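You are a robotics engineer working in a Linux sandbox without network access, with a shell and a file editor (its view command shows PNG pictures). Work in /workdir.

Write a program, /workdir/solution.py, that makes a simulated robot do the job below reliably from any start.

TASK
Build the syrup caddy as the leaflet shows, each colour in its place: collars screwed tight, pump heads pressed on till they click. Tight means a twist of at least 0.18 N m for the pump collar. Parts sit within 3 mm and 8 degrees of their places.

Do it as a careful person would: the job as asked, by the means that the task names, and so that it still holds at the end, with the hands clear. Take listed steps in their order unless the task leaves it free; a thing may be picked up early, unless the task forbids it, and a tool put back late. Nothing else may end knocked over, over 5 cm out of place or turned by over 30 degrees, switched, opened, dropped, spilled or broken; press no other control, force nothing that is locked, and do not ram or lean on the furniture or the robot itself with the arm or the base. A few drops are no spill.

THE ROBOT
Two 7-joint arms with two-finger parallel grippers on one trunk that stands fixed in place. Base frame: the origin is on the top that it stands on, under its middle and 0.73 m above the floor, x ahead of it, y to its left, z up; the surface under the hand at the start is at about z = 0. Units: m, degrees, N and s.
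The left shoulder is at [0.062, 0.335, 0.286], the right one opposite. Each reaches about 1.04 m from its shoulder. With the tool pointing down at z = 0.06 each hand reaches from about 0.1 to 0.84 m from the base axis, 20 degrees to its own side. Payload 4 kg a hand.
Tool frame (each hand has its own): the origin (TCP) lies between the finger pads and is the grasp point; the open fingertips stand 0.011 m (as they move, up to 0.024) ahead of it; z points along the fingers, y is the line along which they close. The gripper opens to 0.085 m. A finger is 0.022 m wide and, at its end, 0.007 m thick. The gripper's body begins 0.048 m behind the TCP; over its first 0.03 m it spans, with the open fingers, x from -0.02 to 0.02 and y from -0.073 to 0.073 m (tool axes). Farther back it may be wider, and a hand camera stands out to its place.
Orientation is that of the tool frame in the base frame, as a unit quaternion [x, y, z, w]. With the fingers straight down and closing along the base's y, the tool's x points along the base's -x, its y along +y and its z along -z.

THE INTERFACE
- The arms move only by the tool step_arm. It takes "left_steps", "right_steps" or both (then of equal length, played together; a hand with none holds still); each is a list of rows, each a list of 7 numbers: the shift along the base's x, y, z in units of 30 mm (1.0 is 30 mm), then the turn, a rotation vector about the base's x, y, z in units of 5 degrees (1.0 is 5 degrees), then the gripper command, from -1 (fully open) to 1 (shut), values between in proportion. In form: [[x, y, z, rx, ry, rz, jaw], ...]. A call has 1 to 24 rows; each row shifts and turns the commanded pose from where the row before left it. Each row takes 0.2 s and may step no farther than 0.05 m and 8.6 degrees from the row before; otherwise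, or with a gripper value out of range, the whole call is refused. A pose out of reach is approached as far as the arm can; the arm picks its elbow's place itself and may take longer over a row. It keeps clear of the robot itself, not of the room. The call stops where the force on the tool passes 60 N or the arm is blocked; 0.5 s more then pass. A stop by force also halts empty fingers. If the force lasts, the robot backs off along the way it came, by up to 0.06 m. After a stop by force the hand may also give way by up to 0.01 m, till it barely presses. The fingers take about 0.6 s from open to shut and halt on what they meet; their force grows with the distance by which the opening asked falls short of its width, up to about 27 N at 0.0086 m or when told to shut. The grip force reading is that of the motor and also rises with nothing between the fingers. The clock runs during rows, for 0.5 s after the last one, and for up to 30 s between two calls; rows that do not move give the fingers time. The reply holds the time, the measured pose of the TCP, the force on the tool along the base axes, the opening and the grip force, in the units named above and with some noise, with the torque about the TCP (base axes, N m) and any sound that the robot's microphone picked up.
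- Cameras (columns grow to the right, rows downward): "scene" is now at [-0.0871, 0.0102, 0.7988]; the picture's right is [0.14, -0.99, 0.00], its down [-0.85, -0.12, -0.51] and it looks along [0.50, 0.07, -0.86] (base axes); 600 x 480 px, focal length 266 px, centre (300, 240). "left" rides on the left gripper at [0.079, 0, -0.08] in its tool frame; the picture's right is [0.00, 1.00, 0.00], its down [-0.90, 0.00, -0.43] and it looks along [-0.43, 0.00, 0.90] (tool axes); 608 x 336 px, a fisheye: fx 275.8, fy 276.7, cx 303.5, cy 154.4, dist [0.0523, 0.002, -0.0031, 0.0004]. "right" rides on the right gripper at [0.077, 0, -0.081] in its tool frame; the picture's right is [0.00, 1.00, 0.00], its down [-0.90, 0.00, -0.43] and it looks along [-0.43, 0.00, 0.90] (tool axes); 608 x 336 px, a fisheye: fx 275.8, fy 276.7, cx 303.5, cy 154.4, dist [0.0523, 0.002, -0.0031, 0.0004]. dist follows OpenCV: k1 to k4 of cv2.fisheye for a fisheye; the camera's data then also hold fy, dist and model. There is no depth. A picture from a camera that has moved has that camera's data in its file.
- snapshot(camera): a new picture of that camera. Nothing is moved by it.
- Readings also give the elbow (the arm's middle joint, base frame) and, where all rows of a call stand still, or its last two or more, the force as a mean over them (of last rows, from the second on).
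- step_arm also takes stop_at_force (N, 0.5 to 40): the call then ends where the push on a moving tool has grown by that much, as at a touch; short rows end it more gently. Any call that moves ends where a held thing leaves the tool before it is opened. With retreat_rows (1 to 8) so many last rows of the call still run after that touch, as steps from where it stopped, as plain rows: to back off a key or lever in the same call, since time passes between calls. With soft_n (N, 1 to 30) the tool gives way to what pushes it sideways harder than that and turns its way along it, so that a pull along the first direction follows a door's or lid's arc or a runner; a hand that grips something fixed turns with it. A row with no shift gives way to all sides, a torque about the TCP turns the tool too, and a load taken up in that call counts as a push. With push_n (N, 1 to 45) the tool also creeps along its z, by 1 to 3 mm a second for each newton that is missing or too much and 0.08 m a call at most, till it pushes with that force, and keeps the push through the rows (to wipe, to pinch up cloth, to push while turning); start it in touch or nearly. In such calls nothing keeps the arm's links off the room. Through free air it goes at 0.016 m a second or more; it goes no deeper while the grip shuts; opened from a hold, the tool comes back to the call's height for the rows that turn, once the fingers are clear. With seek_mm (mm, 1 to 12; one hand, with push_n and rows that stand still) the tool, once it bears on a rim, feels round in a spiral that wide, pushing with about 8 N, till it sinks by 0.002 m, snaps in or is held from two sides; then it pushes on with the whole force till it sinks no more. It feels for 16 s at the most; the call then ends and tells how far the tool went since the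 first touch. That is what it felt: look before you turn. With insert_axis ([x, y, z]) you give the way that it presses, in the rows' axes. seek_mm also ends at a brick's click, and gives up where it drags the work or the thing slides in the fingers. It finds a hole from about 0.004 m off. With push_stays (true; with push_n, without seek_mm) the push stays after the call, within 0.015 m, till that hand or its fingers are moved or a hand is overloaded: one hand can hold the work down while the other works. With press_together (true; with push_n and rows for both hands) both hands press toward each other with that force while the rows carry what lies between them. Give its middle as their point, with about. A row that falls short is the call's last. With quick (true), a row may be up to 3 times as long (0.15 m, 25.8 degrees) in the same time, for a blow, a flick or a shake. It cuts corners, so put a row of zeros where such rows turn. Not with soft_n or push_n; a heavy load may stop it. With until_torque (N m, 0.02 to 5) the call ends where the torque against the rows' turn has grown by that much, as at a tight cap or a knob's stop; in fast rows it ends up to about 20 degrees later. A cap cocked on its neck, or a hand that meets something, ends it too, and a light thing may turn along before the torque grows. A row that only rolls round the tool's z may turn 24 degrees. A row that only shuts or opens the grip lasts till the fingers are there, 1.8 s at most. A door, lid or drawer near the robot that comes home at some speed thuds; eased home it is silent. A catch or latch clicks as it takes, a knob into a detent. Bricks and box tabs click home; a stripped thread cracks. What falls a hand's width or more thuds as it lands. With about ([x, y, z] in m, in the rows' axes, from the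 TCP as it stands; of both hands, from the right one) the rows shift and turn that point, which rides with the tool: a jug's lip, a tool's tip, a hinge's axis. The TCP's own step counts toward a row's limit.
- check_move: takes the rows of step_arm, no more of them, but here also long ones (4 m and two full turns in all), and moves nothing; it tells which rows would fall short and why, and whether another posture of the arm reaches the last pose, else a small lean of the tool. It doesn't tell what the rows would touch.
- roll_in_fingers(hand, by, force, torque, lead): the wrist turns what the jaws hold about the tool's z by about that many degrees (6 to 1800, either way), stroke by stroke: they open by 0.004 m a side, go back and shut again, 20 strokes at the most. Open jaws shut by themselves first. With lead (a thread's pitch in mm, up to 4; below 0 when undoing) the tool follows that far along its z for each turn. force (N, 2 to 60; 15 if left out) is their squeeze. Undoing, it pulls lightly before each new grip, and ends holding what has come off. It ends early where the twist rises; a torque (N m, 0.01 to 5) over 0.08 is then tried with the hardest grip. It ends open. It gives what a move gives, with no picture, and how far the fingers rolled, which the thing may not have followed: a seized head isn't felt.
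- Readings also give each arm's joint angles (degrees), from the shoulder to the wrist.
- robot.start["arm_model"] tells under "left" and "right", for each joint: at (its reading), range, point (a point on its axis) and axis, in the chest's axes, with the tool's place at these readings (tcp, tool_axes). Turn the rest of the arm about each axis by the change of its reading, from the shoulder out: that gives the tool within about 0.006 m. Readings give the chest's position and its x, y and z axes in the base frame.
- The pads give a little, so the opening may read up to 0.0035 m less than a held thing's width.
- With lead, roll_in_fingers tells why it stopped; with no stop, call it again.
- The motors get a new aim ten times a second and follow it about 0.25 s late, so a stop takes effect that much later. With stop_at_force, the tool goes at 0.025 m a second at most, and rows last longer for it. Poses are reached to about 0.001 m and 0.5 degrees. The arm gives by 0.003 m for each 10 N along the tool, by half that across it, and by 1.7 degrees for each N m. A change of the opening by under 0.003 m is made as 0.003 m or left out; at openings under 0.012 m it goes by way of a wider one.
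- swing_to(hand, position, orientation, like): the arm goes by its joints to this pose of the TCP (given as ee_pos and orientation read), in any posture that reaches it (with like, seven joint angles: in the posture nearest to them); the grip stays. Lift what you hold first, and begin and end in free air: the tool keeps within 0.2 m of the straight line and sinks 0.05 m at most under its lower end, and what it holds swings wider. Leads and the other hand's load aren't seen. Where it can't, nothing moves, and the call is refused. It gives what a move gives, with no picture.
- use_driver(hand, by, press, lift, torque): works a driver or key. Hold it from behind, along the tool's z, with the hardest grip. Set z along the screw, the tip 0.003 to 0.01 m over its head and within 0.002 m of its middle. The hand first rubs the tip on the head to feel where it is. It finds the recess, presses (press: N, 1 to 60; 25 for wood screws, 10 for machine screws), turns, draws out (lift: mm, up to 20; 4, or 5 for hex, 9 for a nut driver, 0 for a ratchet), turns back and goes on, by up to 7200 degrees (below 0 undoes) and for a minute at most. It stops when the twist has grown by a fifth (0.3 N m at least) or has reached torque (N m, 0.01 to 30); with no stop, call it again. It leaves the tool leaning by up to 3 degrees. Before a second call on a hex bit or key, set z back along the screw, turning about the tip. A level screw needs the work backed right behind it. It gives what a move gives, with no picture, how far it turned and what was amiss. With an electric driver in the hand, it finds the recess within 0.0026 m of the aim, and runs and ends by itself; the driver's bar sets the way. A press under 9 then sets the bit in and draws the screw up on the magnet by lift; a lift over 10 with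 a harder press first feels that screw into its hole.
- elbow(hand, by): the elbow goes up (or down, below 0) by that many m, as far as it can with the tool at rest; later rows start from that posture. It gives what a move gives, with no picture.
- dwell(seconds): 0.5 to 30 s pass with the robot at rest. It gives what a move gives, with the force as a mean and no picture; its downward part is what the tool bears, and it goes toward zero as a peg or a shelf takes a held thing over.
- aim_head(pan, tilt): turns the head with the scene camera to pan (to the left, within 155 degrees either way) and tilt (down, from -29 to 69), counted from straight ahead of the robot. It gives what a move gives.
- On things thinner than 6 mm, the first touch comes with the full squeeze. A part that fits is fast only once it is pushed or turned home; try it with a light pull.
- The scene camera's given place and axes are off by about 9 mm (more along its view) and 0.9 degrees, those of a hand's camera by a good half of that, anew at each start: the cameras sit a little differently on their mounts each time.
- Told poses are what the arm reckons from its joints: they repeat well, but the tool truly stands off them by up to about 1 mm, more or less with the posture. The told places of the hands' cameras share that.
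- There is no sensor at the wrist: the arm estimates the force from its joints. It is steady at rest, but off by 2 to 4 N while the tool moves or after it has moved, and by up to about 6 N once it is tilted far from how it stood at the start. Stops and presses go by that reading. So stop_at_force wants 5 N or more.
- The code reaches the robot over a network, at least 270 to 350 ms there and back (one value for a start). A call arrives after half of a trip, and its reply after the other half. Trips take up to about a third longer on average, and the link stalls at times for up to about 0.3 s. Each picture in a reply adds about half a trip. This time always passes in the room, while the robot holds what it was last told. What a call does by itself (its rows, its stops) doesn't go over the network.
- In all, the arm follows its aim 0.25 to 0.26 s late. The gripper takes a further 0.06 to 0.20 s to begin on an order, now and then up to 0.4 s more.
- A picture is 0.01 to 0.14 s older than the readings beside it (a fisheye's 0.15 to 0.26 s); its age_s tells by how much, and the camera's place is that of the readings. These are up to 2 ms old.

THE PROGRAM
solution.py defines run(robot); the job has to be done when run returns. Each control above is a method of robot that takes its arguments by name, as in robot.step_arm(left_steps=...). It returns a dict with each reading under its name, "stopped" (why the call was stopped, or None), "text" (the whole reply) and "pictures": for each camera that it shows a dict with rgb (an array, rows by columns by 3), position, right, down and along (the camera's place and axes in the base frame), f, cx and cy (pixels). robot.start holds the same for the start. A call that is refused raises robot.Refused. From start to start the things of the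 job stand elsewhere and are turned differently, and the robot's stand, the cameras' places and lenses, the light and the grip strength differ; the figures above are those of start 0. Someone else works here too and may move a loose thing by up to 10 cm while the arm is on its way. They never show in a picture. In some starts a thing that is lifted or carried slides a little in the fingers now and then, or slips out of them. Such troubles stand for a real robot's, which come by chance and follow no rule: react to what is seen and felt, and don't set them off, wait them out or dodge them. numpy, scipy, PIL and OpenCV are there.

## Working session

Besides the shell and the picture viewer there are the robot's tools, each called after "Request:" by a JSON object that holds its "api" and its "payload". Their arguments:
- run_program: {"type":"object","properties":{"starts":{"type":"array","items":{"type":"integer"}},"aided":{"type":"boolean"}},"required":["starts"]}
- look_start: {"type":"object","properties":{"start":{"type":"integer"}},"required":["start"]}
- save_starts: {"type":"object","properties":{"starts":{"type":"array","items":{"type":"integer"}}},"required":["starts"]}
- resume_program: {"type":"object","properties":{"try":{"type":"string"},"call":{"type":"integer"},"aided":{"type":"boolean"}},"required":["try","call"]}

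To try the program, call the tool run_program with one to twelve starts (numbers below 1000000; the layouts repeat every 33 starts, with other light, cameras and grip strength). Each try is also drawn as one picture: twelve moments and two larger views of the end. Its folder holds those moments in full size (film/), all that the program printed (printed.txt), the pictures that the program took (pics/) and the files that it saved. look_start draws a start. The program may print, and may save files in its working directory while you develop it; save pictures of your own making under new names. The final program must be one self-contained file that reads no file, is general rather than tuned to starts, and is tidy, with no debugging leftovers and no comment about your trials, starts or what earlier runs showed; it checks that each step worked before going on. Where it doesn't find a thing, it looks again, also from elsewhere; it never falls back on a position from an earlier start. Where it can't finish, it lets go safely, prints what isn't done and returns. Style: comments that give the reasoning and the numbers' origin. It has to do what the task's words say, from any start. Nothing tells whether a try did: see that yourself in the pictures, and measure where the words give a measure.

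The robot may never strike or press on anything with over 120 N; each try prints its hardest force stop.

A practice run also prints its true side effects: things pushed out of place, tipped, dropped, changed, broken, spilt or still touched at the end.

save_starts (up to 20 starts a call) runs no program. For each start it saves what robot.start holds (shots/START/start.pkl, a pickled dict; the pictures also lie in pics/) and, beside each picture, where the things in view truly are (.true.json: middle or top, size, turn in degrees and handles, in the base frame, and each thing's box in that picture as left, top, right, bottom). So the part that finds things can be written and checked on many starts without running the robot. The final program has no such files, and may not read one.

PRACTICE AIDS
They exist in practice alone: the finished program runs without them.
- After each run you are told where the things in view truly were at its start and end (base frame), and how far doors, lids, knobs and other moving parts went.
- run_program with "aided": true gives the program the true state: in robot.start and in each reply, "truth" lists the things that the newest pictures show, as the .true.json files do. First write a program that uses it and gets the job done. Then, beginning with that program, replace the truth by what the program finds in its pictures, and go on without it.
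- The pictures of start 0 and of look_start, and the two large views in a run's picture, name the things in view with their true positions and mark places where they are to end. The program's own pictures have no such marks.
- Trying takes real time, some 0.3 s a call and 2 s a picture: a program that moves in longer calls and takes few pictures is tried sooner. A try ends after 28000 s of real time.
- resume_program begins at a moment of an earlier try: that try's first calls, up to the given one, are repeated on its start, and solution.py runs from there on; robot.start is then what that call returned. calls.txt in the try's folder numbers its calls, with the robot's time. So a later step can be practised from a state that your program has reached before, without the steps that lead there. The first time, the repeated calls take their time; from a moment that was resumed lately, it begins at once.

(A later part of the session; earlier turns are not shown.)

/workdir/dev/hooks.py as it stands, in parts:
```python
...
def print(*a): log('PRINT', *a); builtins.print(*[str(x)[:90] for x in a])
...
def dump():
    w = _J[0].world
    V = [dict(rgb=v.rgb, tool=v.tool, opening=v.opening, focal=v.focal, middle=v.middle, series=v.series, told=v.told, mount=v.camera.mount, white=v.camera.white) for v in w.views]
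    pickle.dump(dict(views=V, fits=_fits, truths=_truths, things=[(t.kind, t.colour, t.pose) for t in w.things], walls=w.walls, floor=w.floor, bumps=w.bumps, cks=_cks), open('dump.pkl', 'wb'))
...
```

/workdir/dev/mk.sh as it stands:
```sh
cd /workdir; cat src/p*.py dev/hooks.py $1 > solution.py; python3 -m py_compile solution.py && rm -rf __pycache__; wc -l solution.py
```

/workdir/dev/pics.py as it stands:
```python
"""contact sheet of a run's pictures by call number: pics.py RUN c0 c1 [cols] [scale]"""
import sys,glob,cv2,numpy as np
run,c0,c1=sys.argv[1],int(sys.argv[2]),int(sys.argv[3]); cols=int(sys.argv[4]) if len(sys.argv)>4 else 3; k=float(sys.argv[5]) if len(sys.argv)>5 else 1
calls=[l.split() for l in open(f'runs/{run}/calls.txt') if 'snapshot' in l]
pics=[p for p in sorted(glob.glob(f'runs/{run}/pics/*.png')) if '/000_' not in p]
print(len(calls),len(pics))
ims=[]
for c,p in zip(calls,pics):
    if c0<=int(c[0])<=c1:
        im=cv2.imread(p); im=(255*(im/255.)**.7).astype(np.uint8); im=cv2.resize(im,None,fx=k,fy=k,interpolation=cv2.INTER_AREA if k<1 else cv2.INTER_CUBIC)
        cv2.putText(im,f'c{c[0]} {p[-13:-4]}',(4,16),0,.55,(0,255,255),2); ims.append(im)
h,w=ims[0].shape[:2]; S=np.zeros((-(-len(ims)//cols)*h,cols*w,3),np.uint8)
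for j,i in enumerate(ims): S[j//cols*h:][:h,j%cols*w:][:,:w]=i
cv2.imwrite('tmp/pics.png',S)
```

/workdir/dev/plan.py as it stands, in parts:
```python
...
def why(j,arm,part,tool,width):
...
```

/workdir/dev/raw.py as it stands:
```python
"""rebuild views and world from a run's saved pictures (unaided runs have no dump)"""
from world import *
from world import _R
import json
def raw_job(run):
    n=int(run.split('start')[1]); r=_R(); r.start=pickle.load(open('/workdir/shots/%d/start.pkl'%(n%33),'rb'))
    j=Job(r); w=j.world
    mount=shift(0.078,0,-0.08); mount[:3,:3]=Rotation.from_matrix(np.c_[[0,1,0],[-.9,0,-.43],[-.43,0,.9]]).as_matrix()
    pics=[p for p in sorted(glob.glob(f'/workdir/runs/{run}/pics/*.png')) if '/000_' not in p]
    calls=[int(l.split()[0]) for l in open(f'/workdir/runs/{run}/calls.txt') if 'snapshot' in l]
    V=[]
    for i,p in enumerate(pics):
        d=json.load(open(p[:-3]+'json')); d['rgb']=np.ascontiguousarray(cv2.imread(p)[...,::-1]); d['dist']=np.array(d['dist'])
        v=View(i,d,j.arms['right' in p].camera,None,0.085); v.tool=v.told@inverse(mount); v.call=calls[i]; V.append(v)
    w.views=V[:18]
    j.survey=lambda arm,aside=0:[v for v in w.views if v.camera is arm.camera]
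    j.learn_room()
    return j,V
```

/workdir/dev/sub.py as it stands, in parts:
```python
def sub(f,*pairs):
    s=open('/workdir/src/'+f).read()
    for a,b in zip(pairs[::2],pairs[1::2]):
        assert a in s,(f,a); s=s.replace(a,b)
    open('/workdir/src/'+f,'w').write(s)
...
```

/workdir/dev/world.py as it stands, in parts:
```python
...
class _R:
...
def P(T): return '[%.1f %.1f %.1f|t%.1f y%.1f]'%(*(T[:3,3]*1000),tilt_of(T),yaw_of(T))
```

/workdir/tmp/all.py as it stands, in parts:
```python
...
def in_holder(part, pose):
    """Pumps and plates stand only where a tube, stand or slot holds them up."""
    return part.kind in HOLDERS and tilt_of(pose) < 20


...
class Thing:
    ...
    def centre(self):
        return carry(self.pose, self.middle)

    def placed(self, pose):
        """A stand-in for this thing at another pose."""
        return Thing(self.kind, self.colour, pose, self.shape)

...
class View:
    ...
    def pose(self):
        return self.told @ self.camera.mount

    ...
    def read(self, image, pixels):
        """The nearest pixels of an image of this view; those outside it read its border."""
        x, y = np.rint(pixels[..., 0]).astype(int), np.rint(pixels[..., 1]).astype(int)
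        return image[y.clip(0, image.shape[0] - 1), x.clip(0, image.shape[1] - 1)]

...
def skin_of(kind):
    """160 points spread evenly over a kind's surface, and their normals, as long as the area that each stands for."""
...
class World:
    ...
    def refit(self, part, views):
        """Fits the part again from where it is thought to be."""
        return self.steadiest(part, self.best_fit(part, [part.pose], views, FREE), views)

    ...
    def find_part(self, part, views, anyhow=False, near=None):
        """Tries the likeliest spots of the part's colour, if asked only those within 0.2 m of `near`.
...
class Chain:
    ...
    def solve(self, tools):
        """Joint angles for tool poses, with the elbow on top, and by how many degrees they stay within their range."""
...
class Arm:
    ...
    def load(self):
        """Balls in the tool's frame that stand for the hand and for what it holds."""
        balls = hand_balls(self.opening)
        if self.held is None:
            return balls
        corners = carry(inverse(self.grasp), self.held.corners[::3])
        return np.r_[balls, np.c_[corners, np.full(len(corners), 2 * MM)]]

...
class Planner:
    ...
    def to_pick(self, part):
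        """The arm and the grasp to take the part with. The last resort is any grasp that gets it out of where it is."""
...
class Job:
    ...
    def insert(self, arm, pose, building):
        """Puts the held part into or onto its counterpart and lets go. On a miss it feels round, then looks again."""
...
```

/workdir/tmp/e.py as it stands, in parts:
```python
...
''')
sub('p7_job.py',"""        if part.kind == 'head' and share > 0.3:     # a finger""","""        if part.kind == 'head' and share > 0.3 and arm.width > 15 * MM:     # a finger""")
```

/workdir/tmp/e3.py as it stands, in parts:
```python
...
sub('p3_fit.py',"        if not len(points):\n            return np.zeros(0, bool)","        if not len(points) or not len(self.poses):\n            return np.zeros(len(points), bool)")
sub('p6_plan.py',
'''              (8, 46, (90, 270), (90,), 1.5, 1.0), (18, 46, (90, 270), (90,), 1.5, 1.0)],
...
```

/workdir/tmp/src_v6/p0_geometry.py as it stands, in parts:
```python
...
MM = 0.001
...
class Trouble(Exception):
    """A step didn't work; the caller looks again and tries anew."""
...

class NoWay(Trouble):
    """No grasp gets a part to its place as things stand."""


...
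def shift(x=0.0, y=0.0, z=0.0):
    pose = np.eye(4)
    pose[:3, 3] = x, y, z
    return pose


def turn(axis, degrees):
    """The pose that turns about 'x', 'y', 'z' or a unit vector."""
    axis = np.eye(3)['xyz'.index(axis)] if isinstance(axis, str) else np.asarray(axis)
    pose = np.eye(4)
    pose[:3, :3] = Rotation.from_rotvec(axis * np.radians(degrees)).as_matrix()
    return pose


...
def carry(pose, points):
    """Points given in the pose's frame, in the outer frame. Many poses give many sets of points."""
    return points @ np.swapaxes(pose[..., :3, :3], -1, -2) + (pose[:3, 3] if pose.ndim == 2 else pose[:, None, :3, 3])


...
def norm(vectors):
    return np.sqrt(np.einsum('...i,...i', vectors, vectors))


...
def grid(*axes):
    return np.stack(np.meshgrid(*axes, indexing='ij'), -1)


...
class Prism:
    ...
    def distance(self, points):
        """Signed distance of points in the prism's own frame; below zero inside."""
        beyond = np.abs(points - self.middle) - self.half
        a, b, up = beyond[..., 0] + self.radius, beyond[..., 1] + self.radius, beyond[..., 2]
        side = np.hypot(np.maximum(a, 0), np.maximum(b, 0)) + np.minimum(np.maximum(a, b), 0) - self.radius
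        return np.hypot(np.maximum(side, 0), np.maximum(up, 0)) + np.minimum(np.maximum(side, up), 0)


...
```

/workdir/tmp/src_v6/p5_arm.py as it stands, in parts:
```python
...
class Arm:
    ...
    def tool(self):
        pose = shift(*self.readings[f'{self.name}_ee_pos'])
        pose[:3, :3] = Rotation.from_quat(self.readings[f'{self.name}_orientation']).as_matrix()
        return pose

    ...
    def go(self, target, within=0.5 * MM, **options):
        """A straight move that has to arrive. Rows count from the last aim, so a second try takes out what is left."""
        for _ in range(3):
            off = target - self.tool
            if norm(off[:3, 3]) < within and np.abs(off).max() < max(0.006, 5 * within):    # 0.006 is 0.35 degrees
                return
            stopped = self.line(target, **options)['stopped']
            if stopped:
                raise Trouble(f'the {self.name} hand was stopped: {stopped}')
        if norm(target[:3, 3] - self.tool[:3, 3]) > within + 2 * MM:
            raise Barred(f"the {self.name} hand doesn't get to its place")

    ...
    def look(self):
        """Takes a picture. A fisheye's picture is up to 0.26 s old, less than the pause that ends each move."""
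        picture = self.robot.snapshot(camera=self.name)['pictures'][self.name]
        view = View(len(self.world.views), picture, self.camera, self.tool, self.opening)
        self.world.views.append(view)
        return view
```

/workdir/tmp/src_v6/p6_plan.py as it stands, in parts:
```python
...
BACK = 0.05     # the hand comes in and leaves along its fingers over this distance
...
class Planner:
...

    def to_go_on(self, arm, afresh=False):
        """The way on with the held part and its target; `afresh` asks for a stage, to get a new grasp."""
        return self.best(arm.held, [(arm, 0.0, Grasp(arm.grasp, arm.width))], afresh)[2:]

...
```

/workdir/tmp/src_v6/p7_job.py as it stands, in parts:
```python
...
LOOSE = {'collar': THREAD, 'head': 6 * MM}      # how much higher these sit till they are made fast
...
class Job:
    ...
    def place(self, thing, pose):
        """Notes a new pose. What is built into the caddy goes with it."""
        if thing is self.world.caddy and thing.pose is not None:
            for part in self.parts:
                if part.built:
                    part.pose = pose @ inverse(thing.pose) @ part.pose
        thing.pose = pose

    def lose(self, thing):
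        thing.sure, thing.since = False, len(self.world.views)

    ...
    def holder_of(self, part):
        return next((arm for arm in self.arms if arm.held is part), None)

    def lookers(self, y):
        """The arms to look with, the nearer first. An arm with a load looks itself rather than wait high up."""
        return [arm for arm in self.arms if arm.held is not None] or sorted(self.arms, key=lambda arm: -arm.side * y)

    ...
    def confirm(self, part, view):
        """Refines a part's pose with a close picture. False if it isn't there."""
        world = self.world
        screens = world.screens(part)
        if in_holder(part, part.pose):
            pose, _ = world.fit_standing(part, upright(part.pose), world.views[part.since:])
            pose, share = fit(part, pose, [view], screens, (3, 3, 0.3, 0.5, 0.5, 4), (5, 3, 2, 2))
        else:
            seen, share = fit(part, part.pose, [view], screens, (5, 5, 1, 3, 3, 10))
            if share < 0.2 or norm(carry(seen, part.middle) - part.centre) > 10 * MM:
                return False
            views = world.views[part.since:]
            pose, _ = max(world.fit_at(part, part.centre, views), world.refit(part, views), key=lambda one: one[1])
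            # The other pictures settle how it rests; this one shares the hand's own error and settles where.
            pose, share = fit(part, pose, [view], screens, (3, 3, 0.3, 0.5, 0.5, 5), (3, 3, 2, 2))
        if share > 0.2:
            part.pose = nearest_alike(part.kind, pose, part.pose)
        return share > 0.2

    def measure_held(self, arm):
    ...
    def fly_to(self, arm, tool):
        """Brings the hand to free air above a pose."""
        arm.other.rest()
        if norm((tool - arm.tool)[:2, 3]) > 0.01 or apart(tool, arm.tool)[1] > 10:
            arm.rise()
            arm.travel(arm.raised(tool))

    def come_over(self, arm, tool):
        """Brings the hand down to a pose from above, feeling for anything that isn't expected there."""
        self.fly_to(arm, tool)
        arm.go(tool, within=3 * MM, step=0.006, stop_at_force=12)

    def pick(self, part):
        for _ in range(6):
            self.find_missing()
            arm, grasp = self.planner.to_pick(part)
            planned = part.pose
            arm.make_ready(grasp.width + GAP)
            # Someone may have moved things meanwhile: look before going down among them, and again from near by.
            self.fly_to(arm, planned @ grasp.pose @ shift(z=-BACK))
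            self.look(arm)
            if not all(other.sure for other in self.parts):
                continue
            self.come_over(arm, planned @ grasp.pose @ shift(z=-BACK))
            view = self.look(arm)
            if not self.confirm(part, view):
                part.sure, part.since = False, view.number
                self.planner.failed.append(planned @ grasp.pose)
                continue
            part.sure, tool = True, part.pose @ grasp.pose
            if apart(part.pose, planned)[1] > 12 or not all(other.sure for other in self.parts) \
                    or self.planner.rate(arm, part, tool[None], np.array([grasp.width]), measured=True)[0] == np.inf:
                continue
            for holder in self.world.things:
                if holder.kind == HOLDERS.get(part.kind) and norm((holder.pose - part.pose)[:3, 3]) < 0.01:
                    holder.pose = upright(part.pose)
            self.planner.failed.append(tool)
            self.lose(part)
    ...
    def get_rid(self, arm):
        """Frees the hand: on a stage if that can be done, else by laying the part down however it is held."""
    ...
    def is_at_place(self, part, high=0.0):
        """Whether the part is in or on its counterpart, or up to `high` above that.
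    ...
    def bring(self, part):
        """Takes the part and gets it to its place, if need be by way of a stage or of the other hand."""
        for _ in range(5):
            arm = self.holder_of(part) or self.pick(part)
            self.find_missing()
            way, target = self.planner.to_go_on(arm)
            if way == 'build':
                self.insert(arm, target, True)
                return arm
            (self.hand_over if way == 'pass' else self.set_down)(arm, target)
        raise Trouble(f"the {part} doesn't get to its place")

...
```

```bash
cd /workdir; grep -h "PRINT" runs/01[6-9]_start*/log.txt runs/02[01]_start*/log.txt | sed 's/.*PRINT //; s/lime\|mango\|ginger\|left\|right//g' | cut -c1-70 | sort | uniq -c | sort -rn | head -30; grep -l "was stopped" runs/01[6-9]_start*/printed.txt runs/02*/printed.txt
cat > tmp/t3.py <<'E'
import sys,re,glob,collections,numpy as np
S=collections.defaultdict(list)
for f in sorted(glob.glob('/workdir/runs/0[12][0189]_start*/log.txt')):
    L=open(f).read().split('> review')
    if len(L)<2: continue
    F=re.findall(r'fit \w+ (\w+) v\d+ (\[.*?\]) .*share ([\d.]+)',L[1].split('CK')[0]); B={}
    for k,p,s in F: B[k,p]=max(B.get((k,p),0),float(s))
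    for (k,p),s in B.items(): S[k].append((s,f.split('/')[3]))
for k,v in S.items():
    v.sort(); print(k,len(v),v[:4],np.percentile([x for x,_ in v],[5,50]))
E
python3 tmp/t3.py; cat runs/022_start158/printed.txt | cut -c1-120;  awk '{printf "%s:%s:%s  ", $1,$2,substr($4,1,4)}' runs/022_start158/calls.txt | tail -c 3500
```

```text
     52 The caddy is built.
     39 Trying again: the  plate slipped out of the fingers.
     36 Trying again: no way was found to get the  plate to its place.
     25 Trying again: no free way for the  arm.
     21 Trying again: no way was found to get the  bottle to its place.
     19 Trying again: the fingers didn't close on the  plate as they should.
     18 Trying again: the white pump slipped out of the fingers.
     18 Trying again: the  bottle slipped out of the fingers.
     18 Trying again: no way was found to get the  head to its place.
     17 Trying again: the black collar slipped out of the fingers.
     17 Trying again: the  head slipped out of the fingers.
      9 Trying again: the  hand doesn't get to its place.
      9 Trying again: swing_to was refused: it found no way there; nothing mov
      8 Trying again: the caddy isn't where it was.
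      4 Trying again: the fingers didn't close on the  bottle as they should.
      3 Trying again: the fingers didn't close on the  head as they should.
      3 Trying again: the  plate doesn't go in.
      3 Trying again: the  hand was stopped: stopped in row 3 ( hand): the for
      3 Trying again: the  bottle isn't in its socket.
      3 Trying again: no way was found to get the white pump to its place.
      3 Trying again: no way was found to get the black collar to its place.
      3 Stopped: the  plate couldn't be built in. Not done:  plate
      2 Trying again: the white pump can't be found.
      2 Trying again: the fingers didn't close on the black collar as they sho
      2 Trying again: the  hand was stopped: stopped in row 19 ( hand): the fo
      2 Trying again: the  arm was stopped: stopped ( hand): the arm was block
      2 Stopped: the  bottle couldn't be built in. Not done:  bottle, white pu
      1 While clearing the hands: the  hand doesn't get to its place.
      1 Trying again: the white pump doesn't seem to sit .
      1 Trying again: the white pump doesn't go in.
runs/016_start27/printed.txt
runs/017_start106/printed.txt
runs/017_start73/printed.txt
runs/018_start71/printed.txt
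runs/018_start80/printed.txt
runs/019_start136/printed.txt
runs/022_start161/printed.txt
Trying again: the white pump slipped out of the fingers.
Trying again: no way was found to get the white pump to its place.
Trying again: no way was found to get the white pump to its place.
Trying again: the fingers didn't close on the white pump as they should.
Trying again: no way was found to get the white pump to its place.
Trying again: no way was found to get the white pump to its place.
Trying again: no way was found to get the white pump to its place.
Trying again: no way was found to get the white pump to its place.
Trying again: no way was found to get the white pump to its place.
Trying again: no way was found to get the white pump to its place.
Stopped: the white pump couldn't be built in. Not done: pump (ginger), collar (lime), collar (mango), collar (ginger), h
win  17:37.4:snap  18:42.3:swin  19:42.6:snap  20:54.5:swin  21:62.5:swin  22:62.9:snap  23:65.5:swin  24:65.9:snap  25:67.5:swin  26:67.9:snap  27:70.7:swin  28:71.1:snap  29:76.7:swin  30:77.0:snap  31:79.8:swin  32:80.2:snap  33:84.3:swin  34:84.7:snap  35:89.0:swin  36:89.4:snap  37:94.4:swin  38:94.7:snap  39:132.1:swin  40:136.0:swin  41:136.4:snap  42:140.8:swin  43:141.1:snap  44:144.0:swin  45:144.4:snap  46:153.4:step  47:155.3:swin  48:155.6:snap  49:159.7:step  50:160.0:snap  51:163.3:step  52:166.7:step  53:168.5:step  54:171.2:step  55:171.5:snap  56:176.8:swin  57:182.2:step  58:182.6:snap  59:184.5:step  60:188.8:step  61:190.6:step  62:192.3:step  63:192.6:snap  64:196.1:step  65:197.3:step  66:201.5:swin  67:201.8:snap  68:205.3:step  69:205.6:snap  70:209.2:step  71:212.6:step  72:213.7:step  73:214.7:step  74:216.7:step  75:219.3:step  76:219.7:snap  77:223.2:swin  78:228.6:step  79:229.0:snap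  80:230.9:step  81:235.2:step  82:237.1:step  83:238.7:step  84:239.1:snap  85:241.9:step  86:243.1:step  87:246.6:swin  88:246.9:snap  89:252.4:step  90:252.7:snap  91:255.9:step  92:256.9:step  93:260.4:step  94:262.1:step  95:264.8:step  96:265.2:snap  97:274.4:swin  98:274.8:snap  99:276.9:step  100:284.3:swin  101:288.9:step  102:290.0:step  103:291.0:step  104:292.8:step  105:294.2:step  106:295.9:step  107:296.9:step  108:301.0:swin  109:306.1:swin  110:306.4:snap  111:312.4:swin  112:317.9:step  113:318.2:snap  114:320.1:step  115:324.4:step  116:326.0:step  117:327.7:step  118:328.0:snap  119:332.2:step  120:333.6:step  121:335.8:swin  122:336.1:snap  123:337.6:step  124:337.9:snap  125:341.9:step  126:343.3:step  127:346.0:step  128:346.4:snap  129:349.3:swin  130:351.7:swin  131:352.1:snap  132:355.6:swin  133:356.0:snap  134:360.7:swin  135:361.1:snap  136:366.9:swin  137:367.3:snap  138:370.0:swin  139:370.4:snap  140:378.2:swin  141:378.5:snap  142:386.7:swin  143:387.0:snap  144:391.3:swin  145:391.6:snap  146:394.3:swin  147:394.7:snap  148:404.6:step  149:407.1:swin  150:407.5:snap  151:409.0:step  152:409.4:snap  153:410.9:step  154:414.3:step  155:415.8:step  156:418.4:step  157:418.8:snap  158:422.4:swin  159:425.0:step  160:425.3:snap  161:427.3:step  162:433.0:step  163:437.8:step  164:439.0:step  165:440.7:step  166:441.0:snap  167:444.5:step  168:447.9:swin  169:451.7:swin  170:452.1:snap  171:454.0:step  172:454.4:snap  173:455.9:step  174:459.4:step  175:460.8:step  176:463.5:step  177:463.8:snap  178:467.5:swin  179:470.6:step  180:470.9:snap  181:473.0:step  182:478.6:step  183:483.4:step  184:484.6:step  185:486.3:step  186:486.6:snap  187:492.4:swin  188:495.3:swin  189:495.6:snap  190:499.4:swin  191:499.7:snap  192:502.8:swin  193:503.2:snap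  194:517.1:step  195:519.5:swin  196:519.9:snap  197:526.2:step  198:526.6:snap  199:530.2:step  200:533.7:step  201:535.0:step  202:536.2:step  203:537.9:step  204:539.6:step  205:546.2:swin  206:546.5:snap  207:549.6:swin  208:549.9:snap  209:553.8:swin  210:554.1:snap  211:562.6:swin  212:563.0:snap  213:566.5:swin  214:566.8:snap  215:569.4:swin  216:569.7:snap  217:581.8:swin  218:582.1:snap  219:589.0:swin  220:589.3:snap  221:593.5:swin  222:593.9:snap  223:606.6:swin  224:607.0:snap  225:609.7:swin  226:610.0:snap  227:613.2:swin  228:613.5:snap  229:627.8:swin  230:628.2:snap  231:634.2:swin  232:634.6:snap  233:637.9:swin  234:638.2:snap  235:654.8:swin  236:655.1:snap  237:659.2:swin  238:659.5:snap  239:662.5:swin  240:662.9:snap  241:675.6:swin  
```

```bash
cd /workdir; python3 dev/pics.py 022_start158 118 210 5 0.6
```

```text
83 83
```

View /workdir/tmp/pics.png

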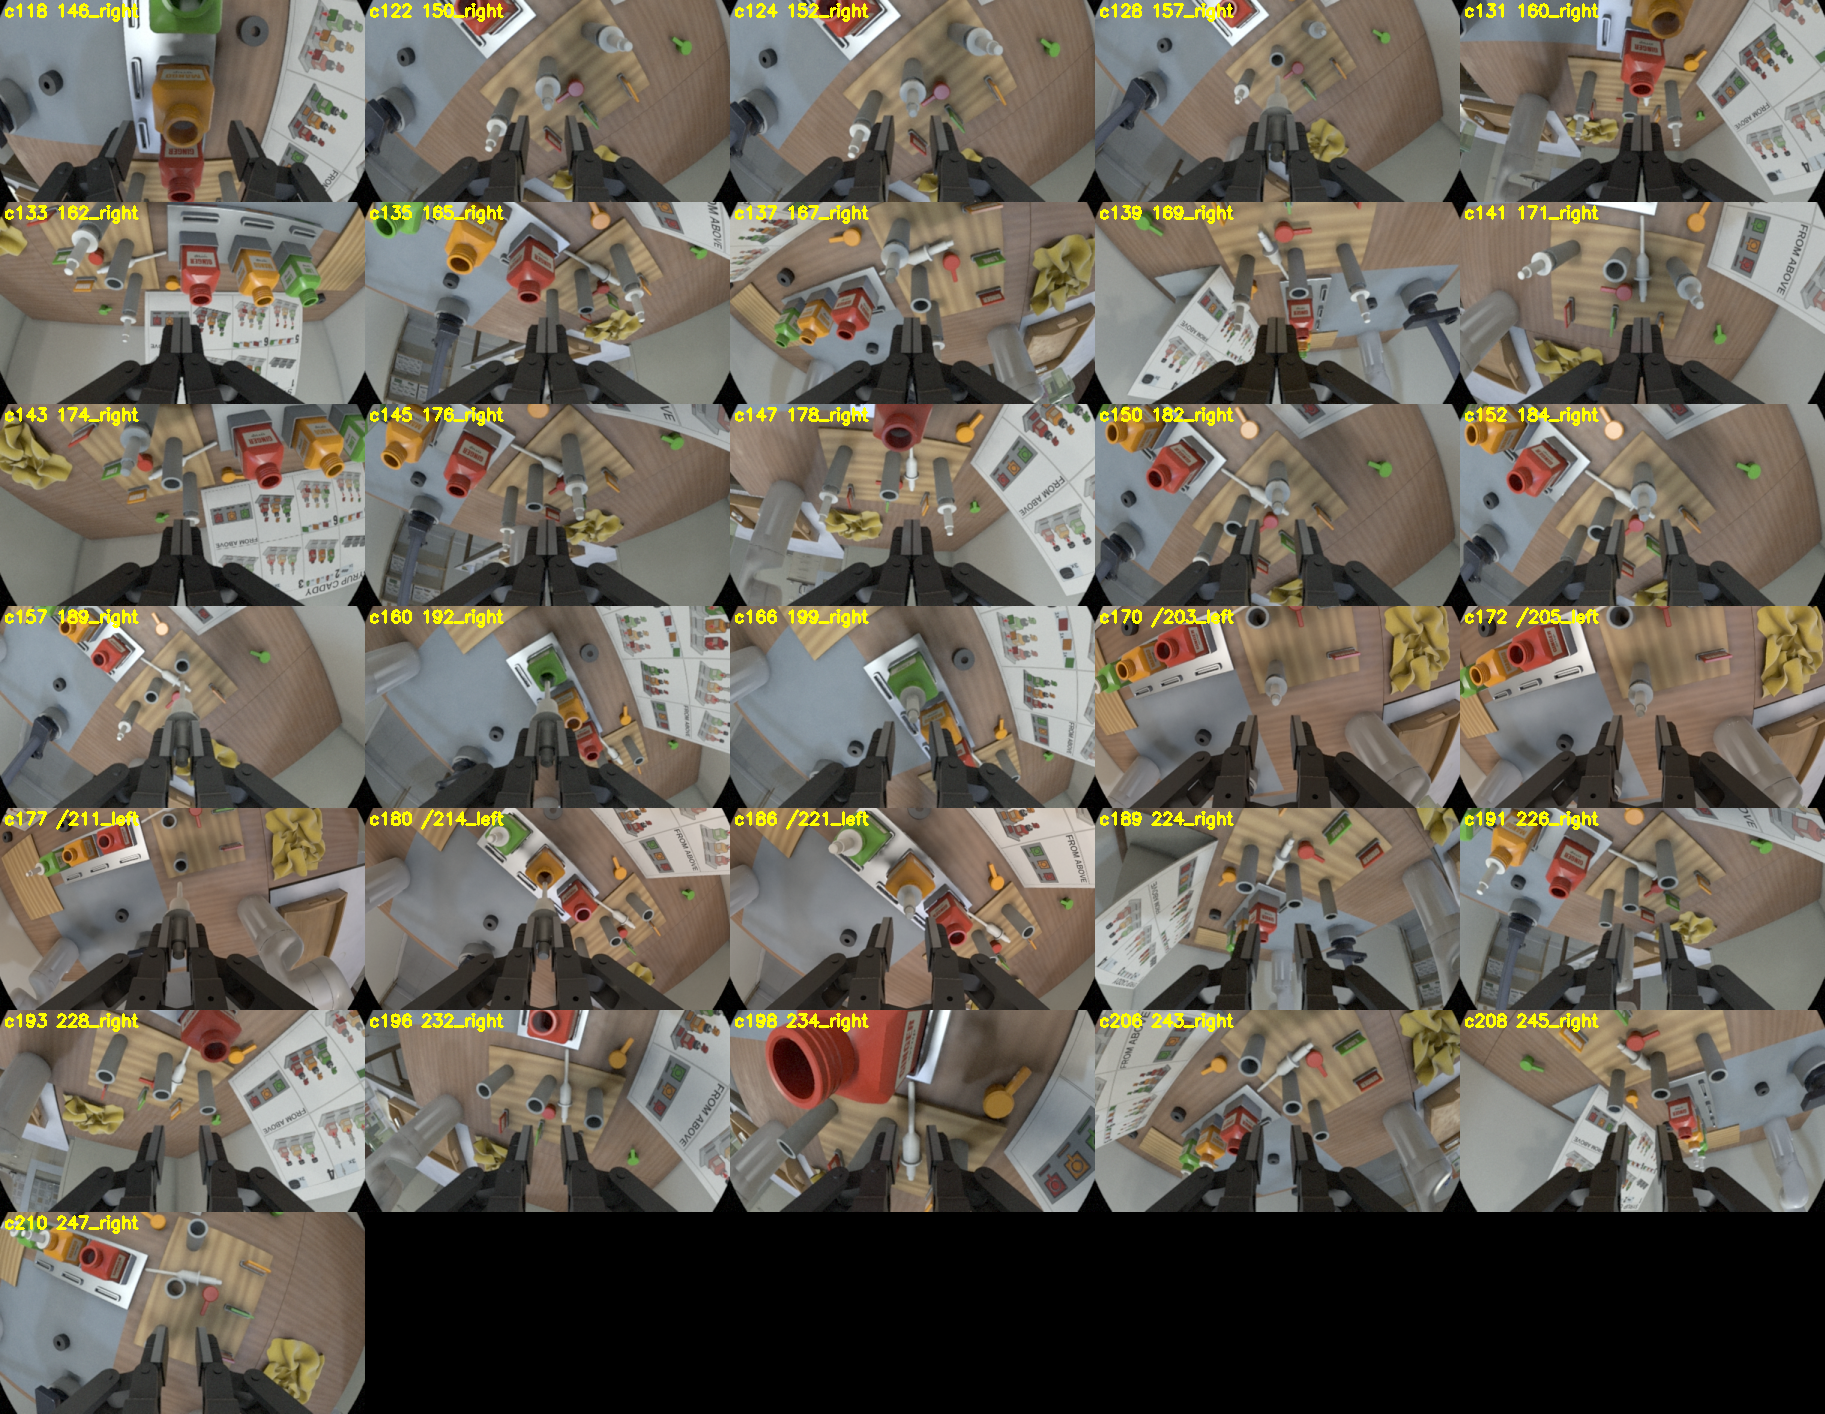

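```bash
cd /workdir; cat dev/plan.py; cat > tmp/t5.py <<'E'
import sys; sys.path.insert(0,'/workdir/dev')
from raw import *
j,V=raw_job('022_start158'); w=j.world
pickle.dump((j.world,j.parts,V),open('/workdir/tmp/w158.pkl','wb'))
for t in w.things: print(t,P(t.pose),t.sure)
print(w.walls)
E
OMP_NUM_THREADS=1 python3 tmp/t5.py
```

```text
"""offline planner test: python3 dev/plan.py layouts..."""
import sys; sys.path.insert(0,'/workdir/dev')
from off import *
def job_of(n):
    class R: start=pickle.load(open(f'/workdir/shots/{n%33}/start.pkl','rb'))
    j=Job(R()); w=j.world; f=f'/workdir/tmp/w{n}.pkl'
    if not os.path.exists(f):
        if n in RUNS: V,sp=views_of(n)
        else:
            V=load(sorted(os.path.basename(os.path.dirname(d)) for d in glob.glob(f'/workdir/runs/*_start{n}/dump.pkl'))[-1])['V'][:18]
            for v in V: v.camera.mount=shift()
            sp=np.concatenate([calibrate(V[:9]),calibrate(V[9:])])
        w.views=V; it=iter([sp,sp[:0]]); old=M.calibrate; M.calibrate=lambda v:next(it); j.survey=lambda a:None; j.find_missing=lambda:None
        j.learn_room(); M.calibrate=old
        pickle.dump(dict(things=[(t.kind,t.colour,t.pose,None if t.kind in SHAPES else t.shape,t.seat,j.parts.index(t) if t in j.parts else -1) for t in w.things],walls=w.walls,floor=w.floor,bumps=w.bumps),open(f,'wb'))
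    D=pickle.load(open(f,'rb')); w.walls,w.floor,w.bumps=D['walls'],D['floor'],D['bumps']; w.things[:]=[]; P={}
    for k,c,p,s,seat,i in D['things']:
        t=Thing(k,c,p,s,seat,sure=True); w.things.append(t)
        if i>=0: P[i]=t
        if k=='caddy': w.caddy=t
    j.parts=[P[i] for i in sorted(P)]
    for a in j.arms: a.readings[a.name+'_joint angles']=np.degrees(a.chain.solve(a.park[None])[0][0])
    return j
def play(j,part,out):
    pl=j.planner
    for _ in range(3):
        arm,g,way,target=pl.to_pick(part)
        c=pl.rate(arm,part,(part.pose@g.pose)[None],np.array([g.width]))[0]
        out.append('%s%d/%d(%.1f)'%(arm.name[0],g.style[0],(g.style[1]+180)%360-180,c))
        if way=='pass':
            arm.grasp=g.pose; pl.meeting(arm,target); arm,g=arm.other,target; arm.held,arm.grasp,arm.width=part,g.pose,g.width; part.pose=shift(.36,0,.36)
            out.append('PASS')
            try: way,target=pl.to_go_on(arm)
            finally: arm.held=None
        c=pl.rate(arm,part,(target@g.pose)[None],np.array([g.width]))[0]
        part.pose=target; out.append(('>%.1f' if way=='build' else way[0].upper()+'%.1f,')%c)
        if way=='build': return
    out.append('LOOP')
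if __name__=='__main__':
  for n in map(int,sys.argv[1:]):
    j=job_of(n); line=[]; t0=time.time()
    Q=[j.parts[k+i] for k in range(0,15,3) for i in(2,0,1)]; again=set()
    while Q:
        part=Q.pop(0); out=[]
        try: play(j,part,out)
        except Trouble as e:
            k=sum(p.kind==part.kind for p in Q)
            if k and part not in again: again.add(part); Q.insert(k,part); continue
            out.append('FAIL%s'%(part.pose[:3,3]*1000).round()); part.pose=j.world.caddy.pose@part.seat
        s=''.join(out)
        if part.kind=='plate' and '-p' in os.environ.get('O','') or any(k in s for k in('FAIL','PASS','S','C','LOOP')) or max(map(float,__import__('re').findall(r'\d+\.\d',s)))>2.5: line.append(part.colour[0]+part.kind[:2]+':'+s)
    print(n,' '.join(line),'%.0fs'%(time.time()-t0),flush=True)
def why(j,arm,part,tool,width):
    w=j.world; out=[]; shut,opened=hand_balls(width),hand_balls(width+GAP)
    below=(part.corners[:,2].max() if part.kind in('bottle','pump') else .03)
    for back,up,balls in [(0,0,opened),(1,0,opened),(1,1,opened),(0,.4,shut),(0,1,shut)]:
        p=(tool@shift(z=-back*BACK))[None]; lift=(w.skyline(part)+(0.02 if back else below-.01)-p[:,2,3]).clip(0); p=moved(p,np.outer(up*lift,UP))
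        q,room=arm.chain.solve(p); B=np.concatenate([carry_balls(p,balls),arm.chain.balls(q)[1]],1)
        g=[(w.clearance(B,[])[0],'room')]+[(w.clearance(B,[t])[0]+1e-6,t.kind) for t in w.things+arm.other.parked if t is not part]
        out.append('%s r%.0f %s%.0f'%(np.degrees(q[0]).round().astype(int).tolist() if (back,up) in((0,0),(1,1)) else '',room[0],min(g)[1],min(g)[0]*1000))
    return ' |'.join(out).replace(', ',',')
 robot [60.2 335.5 0.0|t0.0 y0.0] False
 robot [60.0 -335.3 0.0|t0.0 y0.0] False
 robot [0.0 0.0 0.0|t3.8 y0.0] False
 leaflet [480.2 44.2 0.0|t30.0 y-90.6] False
 easel [480.2 44.2 0.0|t0.0 y-90.6] False
metal caddy [327.0 35.9 -0.7|t0.4 y-92.4] True
lime bottle [396.9 340.8 9.3|t0.2 y7.5] True
mango bottle [488.6 351.6 32.3|t94.6 y106.6] False
ginger bottle [403.6 490.1 0.4|t0.1 y-12.1] True
white pump [422.6 -169.9 9.2|t0.2 y-0.6] True
grey tube [422.6 -169.9 9.2|t0.0 y-0.6] False
white pump [251.2 -168.4 9.3|t0.1 y4.2] True
grey tube [251.2 -168.4 9.3|t0.0 y4.2] False
white pump [336.8 -169.1 9.2|t0.2 y4.2] True
grey tube [336.8 -169.1 9.2|t0.0 y4.2] False
lime head [562.7 -302.8 0.5|t0.0 y119.0] True
mango head [438.9 -96.0 0.8|t0.2 y72.0] True
ginger head [348.1 -225.9 8.6|t0.1 y179.9] True
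lime plate [335.8 -287.3 8.9|t0.1 y90.0] True
grey stand [335.8 -287.3 8.9|t0.0 y90.0] False
mango plate [421.8 -288.4 9.0|t0.0 y90.5] True
grey stand [421.8 -288.4 9.0|t0.0 y90.5] False
ginger plate [249.7 -287.0 8.9|t0.1 y88.0] True
grey stand [249.7 -287.0 8.9|t0.0 y88.0] False
black collar [510.9 349.4 2.7|t9.9 y1.0] True
black collar [140.6 36.9 -0.3|t0.1 y-3.3] True
black collar [429.1 94.6 -0.6|t0.2 y0.9] True
(np.float64(0.7049999999999997), np.float64(0.5450000000000009))
```

```bash
cd /workdir; cat > tmp/s158.py <<'E'
import sys; sys.path.insert(0,'/workdir/dev')
from raw import *
from world import _R
from plan import why
r=_R(); r.start=pickle.load(open('/workdir/shots/26/start.pkl','rb')); j=Job(r)
w0,parts,V=pickle.load(open('/workdir/tmp/w158.pkl','rb')); j.world.__dict__.update(w0.__dict__); w=j.world; j.parts=parts
for p in parts[:5]: p.pose=w.caddy.pose@p.seat; p.built=True
pump=parts[5]; w.things.remove(pump)
for v in V: v.opening=0.02
for a in j.arms: a.readings[a.name+'_joint angles']=np.degrees(a.chain.solve(a.park[None])[0][0])
E
cat > tmp/t5.py <<'E'
exec(open('/workdir/tmp/s158.py').read())
head=parts[11]
for lo,hi in((189,193),(206,210),(211,230)):
    views=[v for v in V if lo<=v.call<=hi]
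    pump.pose,s=w.find_part(pump,views,True); print(P(pump.pose),s,pump.centre.round(4), P(w.refit(head,views)[0]))
    w.things.append(pump)
    for rem in (None,head):
        if rem: w.things.remove(rem)
        for bold in (False,True):
            j.planner.bold=bold
            try: a,g=j.planner.to_pick(pump); print('  ',rem,bold,a.name,g.style,g.width,g.cost,why(j,a,pump,pump.pose@g.pose,g.width))
            except Trouble as e: print('  ',rem,bold,e)
        if rem: w.things.append(rem)
    w.things.remove(pump)
pickle.dump(pump.pose,open('/workdir/tmp/pump158.pkl','wb'))
E
OMP_NUM_THREADS=1 python3 tmp/t5.py
```

```text
[357.3 -101.3 12.2|t83.6 y100.1] 0.5362183512331655 [ 0.3694 -0.1688  0.0199] [349.0 -225.7 8.9|t0.0 y178.4]
   None False no way was found to get the white pump to its place
   None True no way was found to get the white pump to its place
   ginger head False right (1, 315, 0) 0.012 0.2 [-14,44,0,123,-53,45,-17] r22 room8 | r25 plate25 |[-18,23,0,114,-36,69,-41] r31 room50 | r25 tube48 | r34 room50
   ginger head True right (1, 315, 0) 0.012 0.2 [-14,44,0,123,-53,45,-17] r22 room8 | r25 plate25 |[-18,23,0,114,-36,69,-41] r31 room50 | r25 tube48 | r34 room50
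[349.7 -103.9 9.8|t81.0 y76.5] 0.5627179212841054 [ 0.3608 -0.1711  0.0206] [348.1 -226.3 10.0|t0.1 y177.9]
   None False no way was found to get the white pump to its place
   None True no way was found to get the white pump to its place
   ginger head False right (1, 315, 0) 0.012 0.2 [-12,42,0,123,-49,44,-25] r22 room10 | r25 plate26 |[-16,21,0,114,-33,69,-47] r31 room50 | r25 tube47 | r34 room50
   ginger head True right (1, 315, 0) 0.012 0.2 [-12,42,0,123,-49,44,-25] r22 room10 | r25 plate26 |[-16,21,0,114,-33,69,-47] r31 room50 | r25 tube47 | r34 room50
[350.3 -102.5 12.0|t83.6 y98.5] 0.5513502080788859 [ 0.3605 -0.1703  0.0197] [347.2 -226.3 9.6|t0.1 y178.1]
   None False no way was found to get the white pump to its place
   None True no way was found to get the white pump to its place
   ginger head False right (1, 315, 0) 0.012 0.2 [-15,44,0,126,-56,44,-14] r19 plate7 | r22 plate20 |[-20,21,0,117,-36,68,-40] r28 room50 | r22 tube46 | r35 room50
   ginger head True right (1, 315, 0) 0.012 0.2 [-15,44,0,126,-56,44,-14] r19 plate7 | r22 plate20 |[-20,21,0,117,-36,68,-40] r28 room50 | r22 tube46 | r35 room50
```

```bash
cd /workdir; python3 - <<'E'
import sys; sys.path.insert(0,'dev')
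from sub import sub
sub('p0_geometry.py','''class NoWay(Trouble):''','''class Touched(Trouble):
    """A hand met something where the way was thought to be free."""


class NoWay(Trouble):''')
sub('p5_arm.py',"raise Trouble(f'the {self.name} hand was stopped: {stopped}')","raise Touched(f'the {self.name} hand was stopped: {stopped}')")
sub('p6_plan.py','''    def to_go_on(self, arm, afresh=False):''','''    def can_take(self, part, without=None):
        """Whether a grasp with the usual reserve gets the part on its way, if need be with another thing gone."""
        world, things, bold = self.world, self.world.things, self.bold
        world.things, self.bold = [thing for thing in things if thing is not without], False
        try:
            return bool(self.to_pick(part))
        except NoWay:
            return False
        finally:
            world.things, self.bold = things, bold

    def in_the_way(self, part, loose):
        """The loose part to set aside first, if any: it lies over this one's place, or keeps the hands from it."""
        there, above = part.placed(self.world.caddy.pose @ part.seat), grid([0], [0], np.arange(0, 0.1, 5 * MM))[0, 0]
        hemmed_in = self.bold and not self.can_take(part)
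        for other in sorted(loose, key=lambda other: other.distance(part.centre)):
            over = there.distance(carry(other.pose, skin_of(other.kind)[0])[:, None] - above).min() < MM
            beside = hemmed_in and norm(other.centre - part.centre) < 0.2       # the hand and its camera span that
            if (over or beside and self.can_take(part, other)) and self.can_take(other):
                return other
        return None

    def to_go_on(self, arm, afresh=False):''')
sub('p7_job.py','''        self.fly_to(arm, tool)
        arm.go(tool, within=3 * MM, step=0.006, stop_at_force=12)
''','''        self.fly_to(arm, tool)
        try:
            arm.go(tool, within=3 * MM, step=0.006, stop_at_force=12)
        except Touched:
            for part in self.loose():
                if part.distance(arm.tool[:3, 3]) < 0.08:       # as far as the open fingers stand out
                    self.lose(part)
            raise
''','''        for part in self.parts:
            loose = part.sure and not part.built and not self.holder_of(part)
            if loose and part.kind != 'pump' and view.number > part.found + 2:      # a pump is too thin to tell
''','''        for part in self.loose():
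            if part.kind != 'pump' and view.number > part.found + 2:        # a pump is too thin to tell
''','''    def lookers(self, y):''','''    def loose(self):
        """The parts that are known to wait somewhere on the top."""
        return [part for part in self.parts if part.sure and not part.built and not self.holder_of(part)]

    def lookers(self, y):''','''            self.come_over(arm, planned @ grasp.pose @ shift(z=-BACK))
            view = self.look(arm)
            if not self.confirm(part, view):
                part.sure, part.since = False, view.number
                self.planner.failed.append(planned @ grasp.pose)
                continue
''','''            self.planner.failed.append(planned @ grasp.pose)        # it stays on that list if the step doesn't work
            self.come_over(arm, planned @ grasp.pose @ shift(z=-BACK))
            view = self.look(arm)
            if not self.confirm(part, view):
                part.sure, part.since = False, view.number
                continue
            self.planner.failed.pop()
''','''        for _ in range(5):
            arm = self.holder_of(part) or self.pick(part)
''','''        if not self.holder_of(part):
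            # One that stands in a tube or stand has no better place to wait.
            others = [other for other in self.loose() if other is not part and not in_holder(other, other.pose)]
            other = self.planner.in_the_way(part, others)
            if other is not None:
                self.get_rid(self.pick(other))
        for _ in range(5):
            arm = self.holder_of(part) or self.pick(part)
''','''        if share > 0.2:
            part.pose = pose
        if share < 0.2 or not self.is_at_place(part, 0.0 if part.fast else LOOSE.get(part.kind, 0.0)):
''','''        seen = share > (0.25 if part.kind in LOOSE else 0.4)        # the fingers hide much of a collar or head
        if seen:
            part.pose = pose
        if not seen or not self.is_at_place(part, 0.0 if part.fast else LOOSE.get(part.kind, 0.0)):
''')
E
cat > tmp/t5.py <<'E'
exec(open('/workdir/tmp/s158.py').read())
pump.pose=pickle.load(open('/workdir/tmp/pump158.pkl','rb')); w.things.append(pump)
for b in (False,True):
    j.planner.bold=b; t=time.time()
    print(j.planner.in_the_way(pump,[o for o in j.loose() if o is not pump and not in_holder(o,o.pose)]),time.time()-t)
w0,parts,V=pickle.load(open('/workdir/tmp/w161.pkl','rb')); j.world.__dict__.update(w0.__dict__); j.parts=parts; j.planner.bold=False
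m=parts[1]; m.pose=shift(.431,.186,.053)@turn('x',44)@turn('z',1)@shift(*-m.middle); m.sure=True; w.things.append(m)
for p in parts[:3]:
    t=time.time(); print(p,j.planner.in_the_way(p,[o for o in j.loose() if o is not p and not in_holder(o,o.pose)]),time.time()-t)
E
OMP_NUM_THREADS=1 python3 tmp/t5.py; cat dev/drop.py; grep -n "time" runs/022_start158/calls.txt | head -2
```

```text
None 0.38086414337158203
ginger head 15.670814037322998
lime bottle mango bottle 3.572859764099121
mango bottle None 0.016428709030151367
ginger bottle None 0.01532125473022461


# ---- injected drops (development only) ----
_start = int(os.getcwd().split('start')[-1]); _rng = np.random.default_rng(_start + 7); _seen = set(); _plan = {}
def _prob(kind): return (1.0 if kind == 'plate' else 0) if _start % 2 == 0 else (0 if kind == 'plate' else 0.45)
_take = Job.take
def take(self, arm, part, grasp, tool):
    _take(self, arm, part, grasp, tool); _plan.pop(arm.name, None)
    if part not in _seen:
        _seen.add(part)
        if _rng.random() < _prob(part.kind): _plan[arm.name] = _rng.choice(['lift', 'swing', 'down'])
Job.take = take
_call2 = Arm.call
def call(self, control, **k):
    phase = _plan.get(self.name) if self.held is not None else None; key = self.name + '_steps'; rows = k.get(key, [])
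    if phase == 'swing' and control == 'swing_to':
        mid = self.joints + _rng.uniform(.15, .9) * (np.radians(k['like']) - self.joints); _plan.pop(self.name); self.swing(mid); rows = [[0] * 7]
    elif phase in ('lift', 'down') and len(rows) > 4 and rows[0][2] * (1 if phase == 'lift' else -1) > 0.1:
        _plan.pop(self.name); _call2(self, control, **{key: rows[:_rng.integers(2, len(rows) - 1)]})
    else: return _call2(self, control, **k)
    log('DROP', self.held, phase, P(self.held.pose)); jaw = 1 - 2 * (self.opening + .008) / .085
    _call2(self, 'step_arm', **{key: [[*_rng.normal(size=2) * .1, 0, 0, 0, 0, jaw]] * 3}); self.grip(0)
    return _call2(self, control, **k) if False else dict(stopped='recaught')
Arm.call = call
```

```bash
cd /workdir; cat > dev/x2.py <<'E'


# ---- resume helper (development only) ----
_lr = Job.learn_room
def _learn(self):
    _lr(self)
    if os.getcwd().split('start')[-1].startswith('158'): self.world.things.append(Thing('tube', 'grey', shift(.3368, -.1691, .0092)))
Job.learn_room = _learn
E
echo "_wrap(Planner, 'in_the_way')" >> dev/hooks.py; sh dev/mk.sh dev/x2.py
```

```text
2431 solution.py
```

Request:
{"api": "resume_program", "payload": {"try": "022_start158", "call": 147, "aided": true}}

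```text
start 158: the program ran to its end; ended at 2221 s after 567 calls; force stops 0; side effects: none; picture: runs/025_start158/film.png
truly, at the start (base frame, m): syrup caddy middle [0.327, 0.036, 0.023], turned -92.0 degrees; lime pump bottle middle [0.396, 0.34, 0.062], turned -172.0 degrees; syrup pump middle [0.251, -0.169, 0.078], turned -90.0 degrees; lime name plate middle [0.336, -0.289, 0.027], turned -90.0 degrees; mango pump bottle middle [0.532, 0.409, 0.026], turned 89.0 degrees; syrup pump middle [0.337, -0.17, 0.078], turned -90.0 degrees; mango name plate middle [0.422, -0.29, 0.027], turned -90.0 degrees; ginger pump bottle middle [0.402, 0.49, 0.053], turned 168.0 degrees; syrup pump middle [0.423, -0.171, 0.078], turned -90.0 degrees; ginger name plate middle [0.25, -0.288, 0.027], turned -90.0 degrees; pump collar middle [0.14, 0.037, 0.011], turned -159.0 degrees; pump head middle [0.557, -0.293, 0.012], turned -150.0 degrees; pump collar middle [0.509, 0.348, 0.011], turned 91.0 degrees; pump head middle [0.443, -0.084, 0.012], turned 163.0 degrees; pump collar middle [0.429, 0.095, 0.011], turned 141.0 degrees; pump head middle [0.336, -0.227, 0.021], turned -90.0 degrees
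truly, at the end (base frame, m): syrup caddy middle [0.327, 0.036, 0.023], turned -92.0 degrees; lime pump bottle middle [0.347, 0.124, 0.066], turned 178.0 degrees; syrup pump middle [0.344, 0.036, 0.092], turned -89.0 degrees; lime name plate middle [0.291, 0.126, 0.031], turned -92.0 degrees; mango pump bottle middle [0.343, 0.035, 0.066], turned -92.0 degrees; syrup pump middle [0.34, -0.052, 0.092], turned -78.0 degrees; mango name plate middle [0.287, 0.038, 0.031], turned 87.0 degrees; ginger pump bottle middle [0.339, -0.052, 0.066], turned 89.0 degrees; syrup pump middle [0.347, 0.124, 0.092], turned -33.0 degrees; ginger name plate middle [0.284, -0.05, 0.031], turned 88.0 degrees; pump collar middle [0.347, 0.124, 0.116], turned 124.0 degrees; pump head middle [0.334, 0.125, 0.162], turned -91.0 degrees; pump collar middle [0.343, 0.035, 0.116], turned -23.0 degrees; pump head middle [0.331, 0.036, 0.162], turned -93.0 degrees; pump collar middle [0.339, -0.052, 0.116], turned 79.0 degrees; pump head middle [0.327, -0.052, 0.162], turned -90.0 degrees
Trying again: no way was found to get the white pump to its place.
Trying again: no way was found to get the white pump to its place.
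Trying again: the white pump doesn't seem to sit right.
Trying again: the caddy isn't where it was.
Trying again: the ginger bottle isn't in its socket.
Trying again: the lime plate slipped out of the fingers.
Trying again: no way was found to get the lime plate to its place.
Trying again: no way was found to get the lime plate to its place.
The caddy is built.
```

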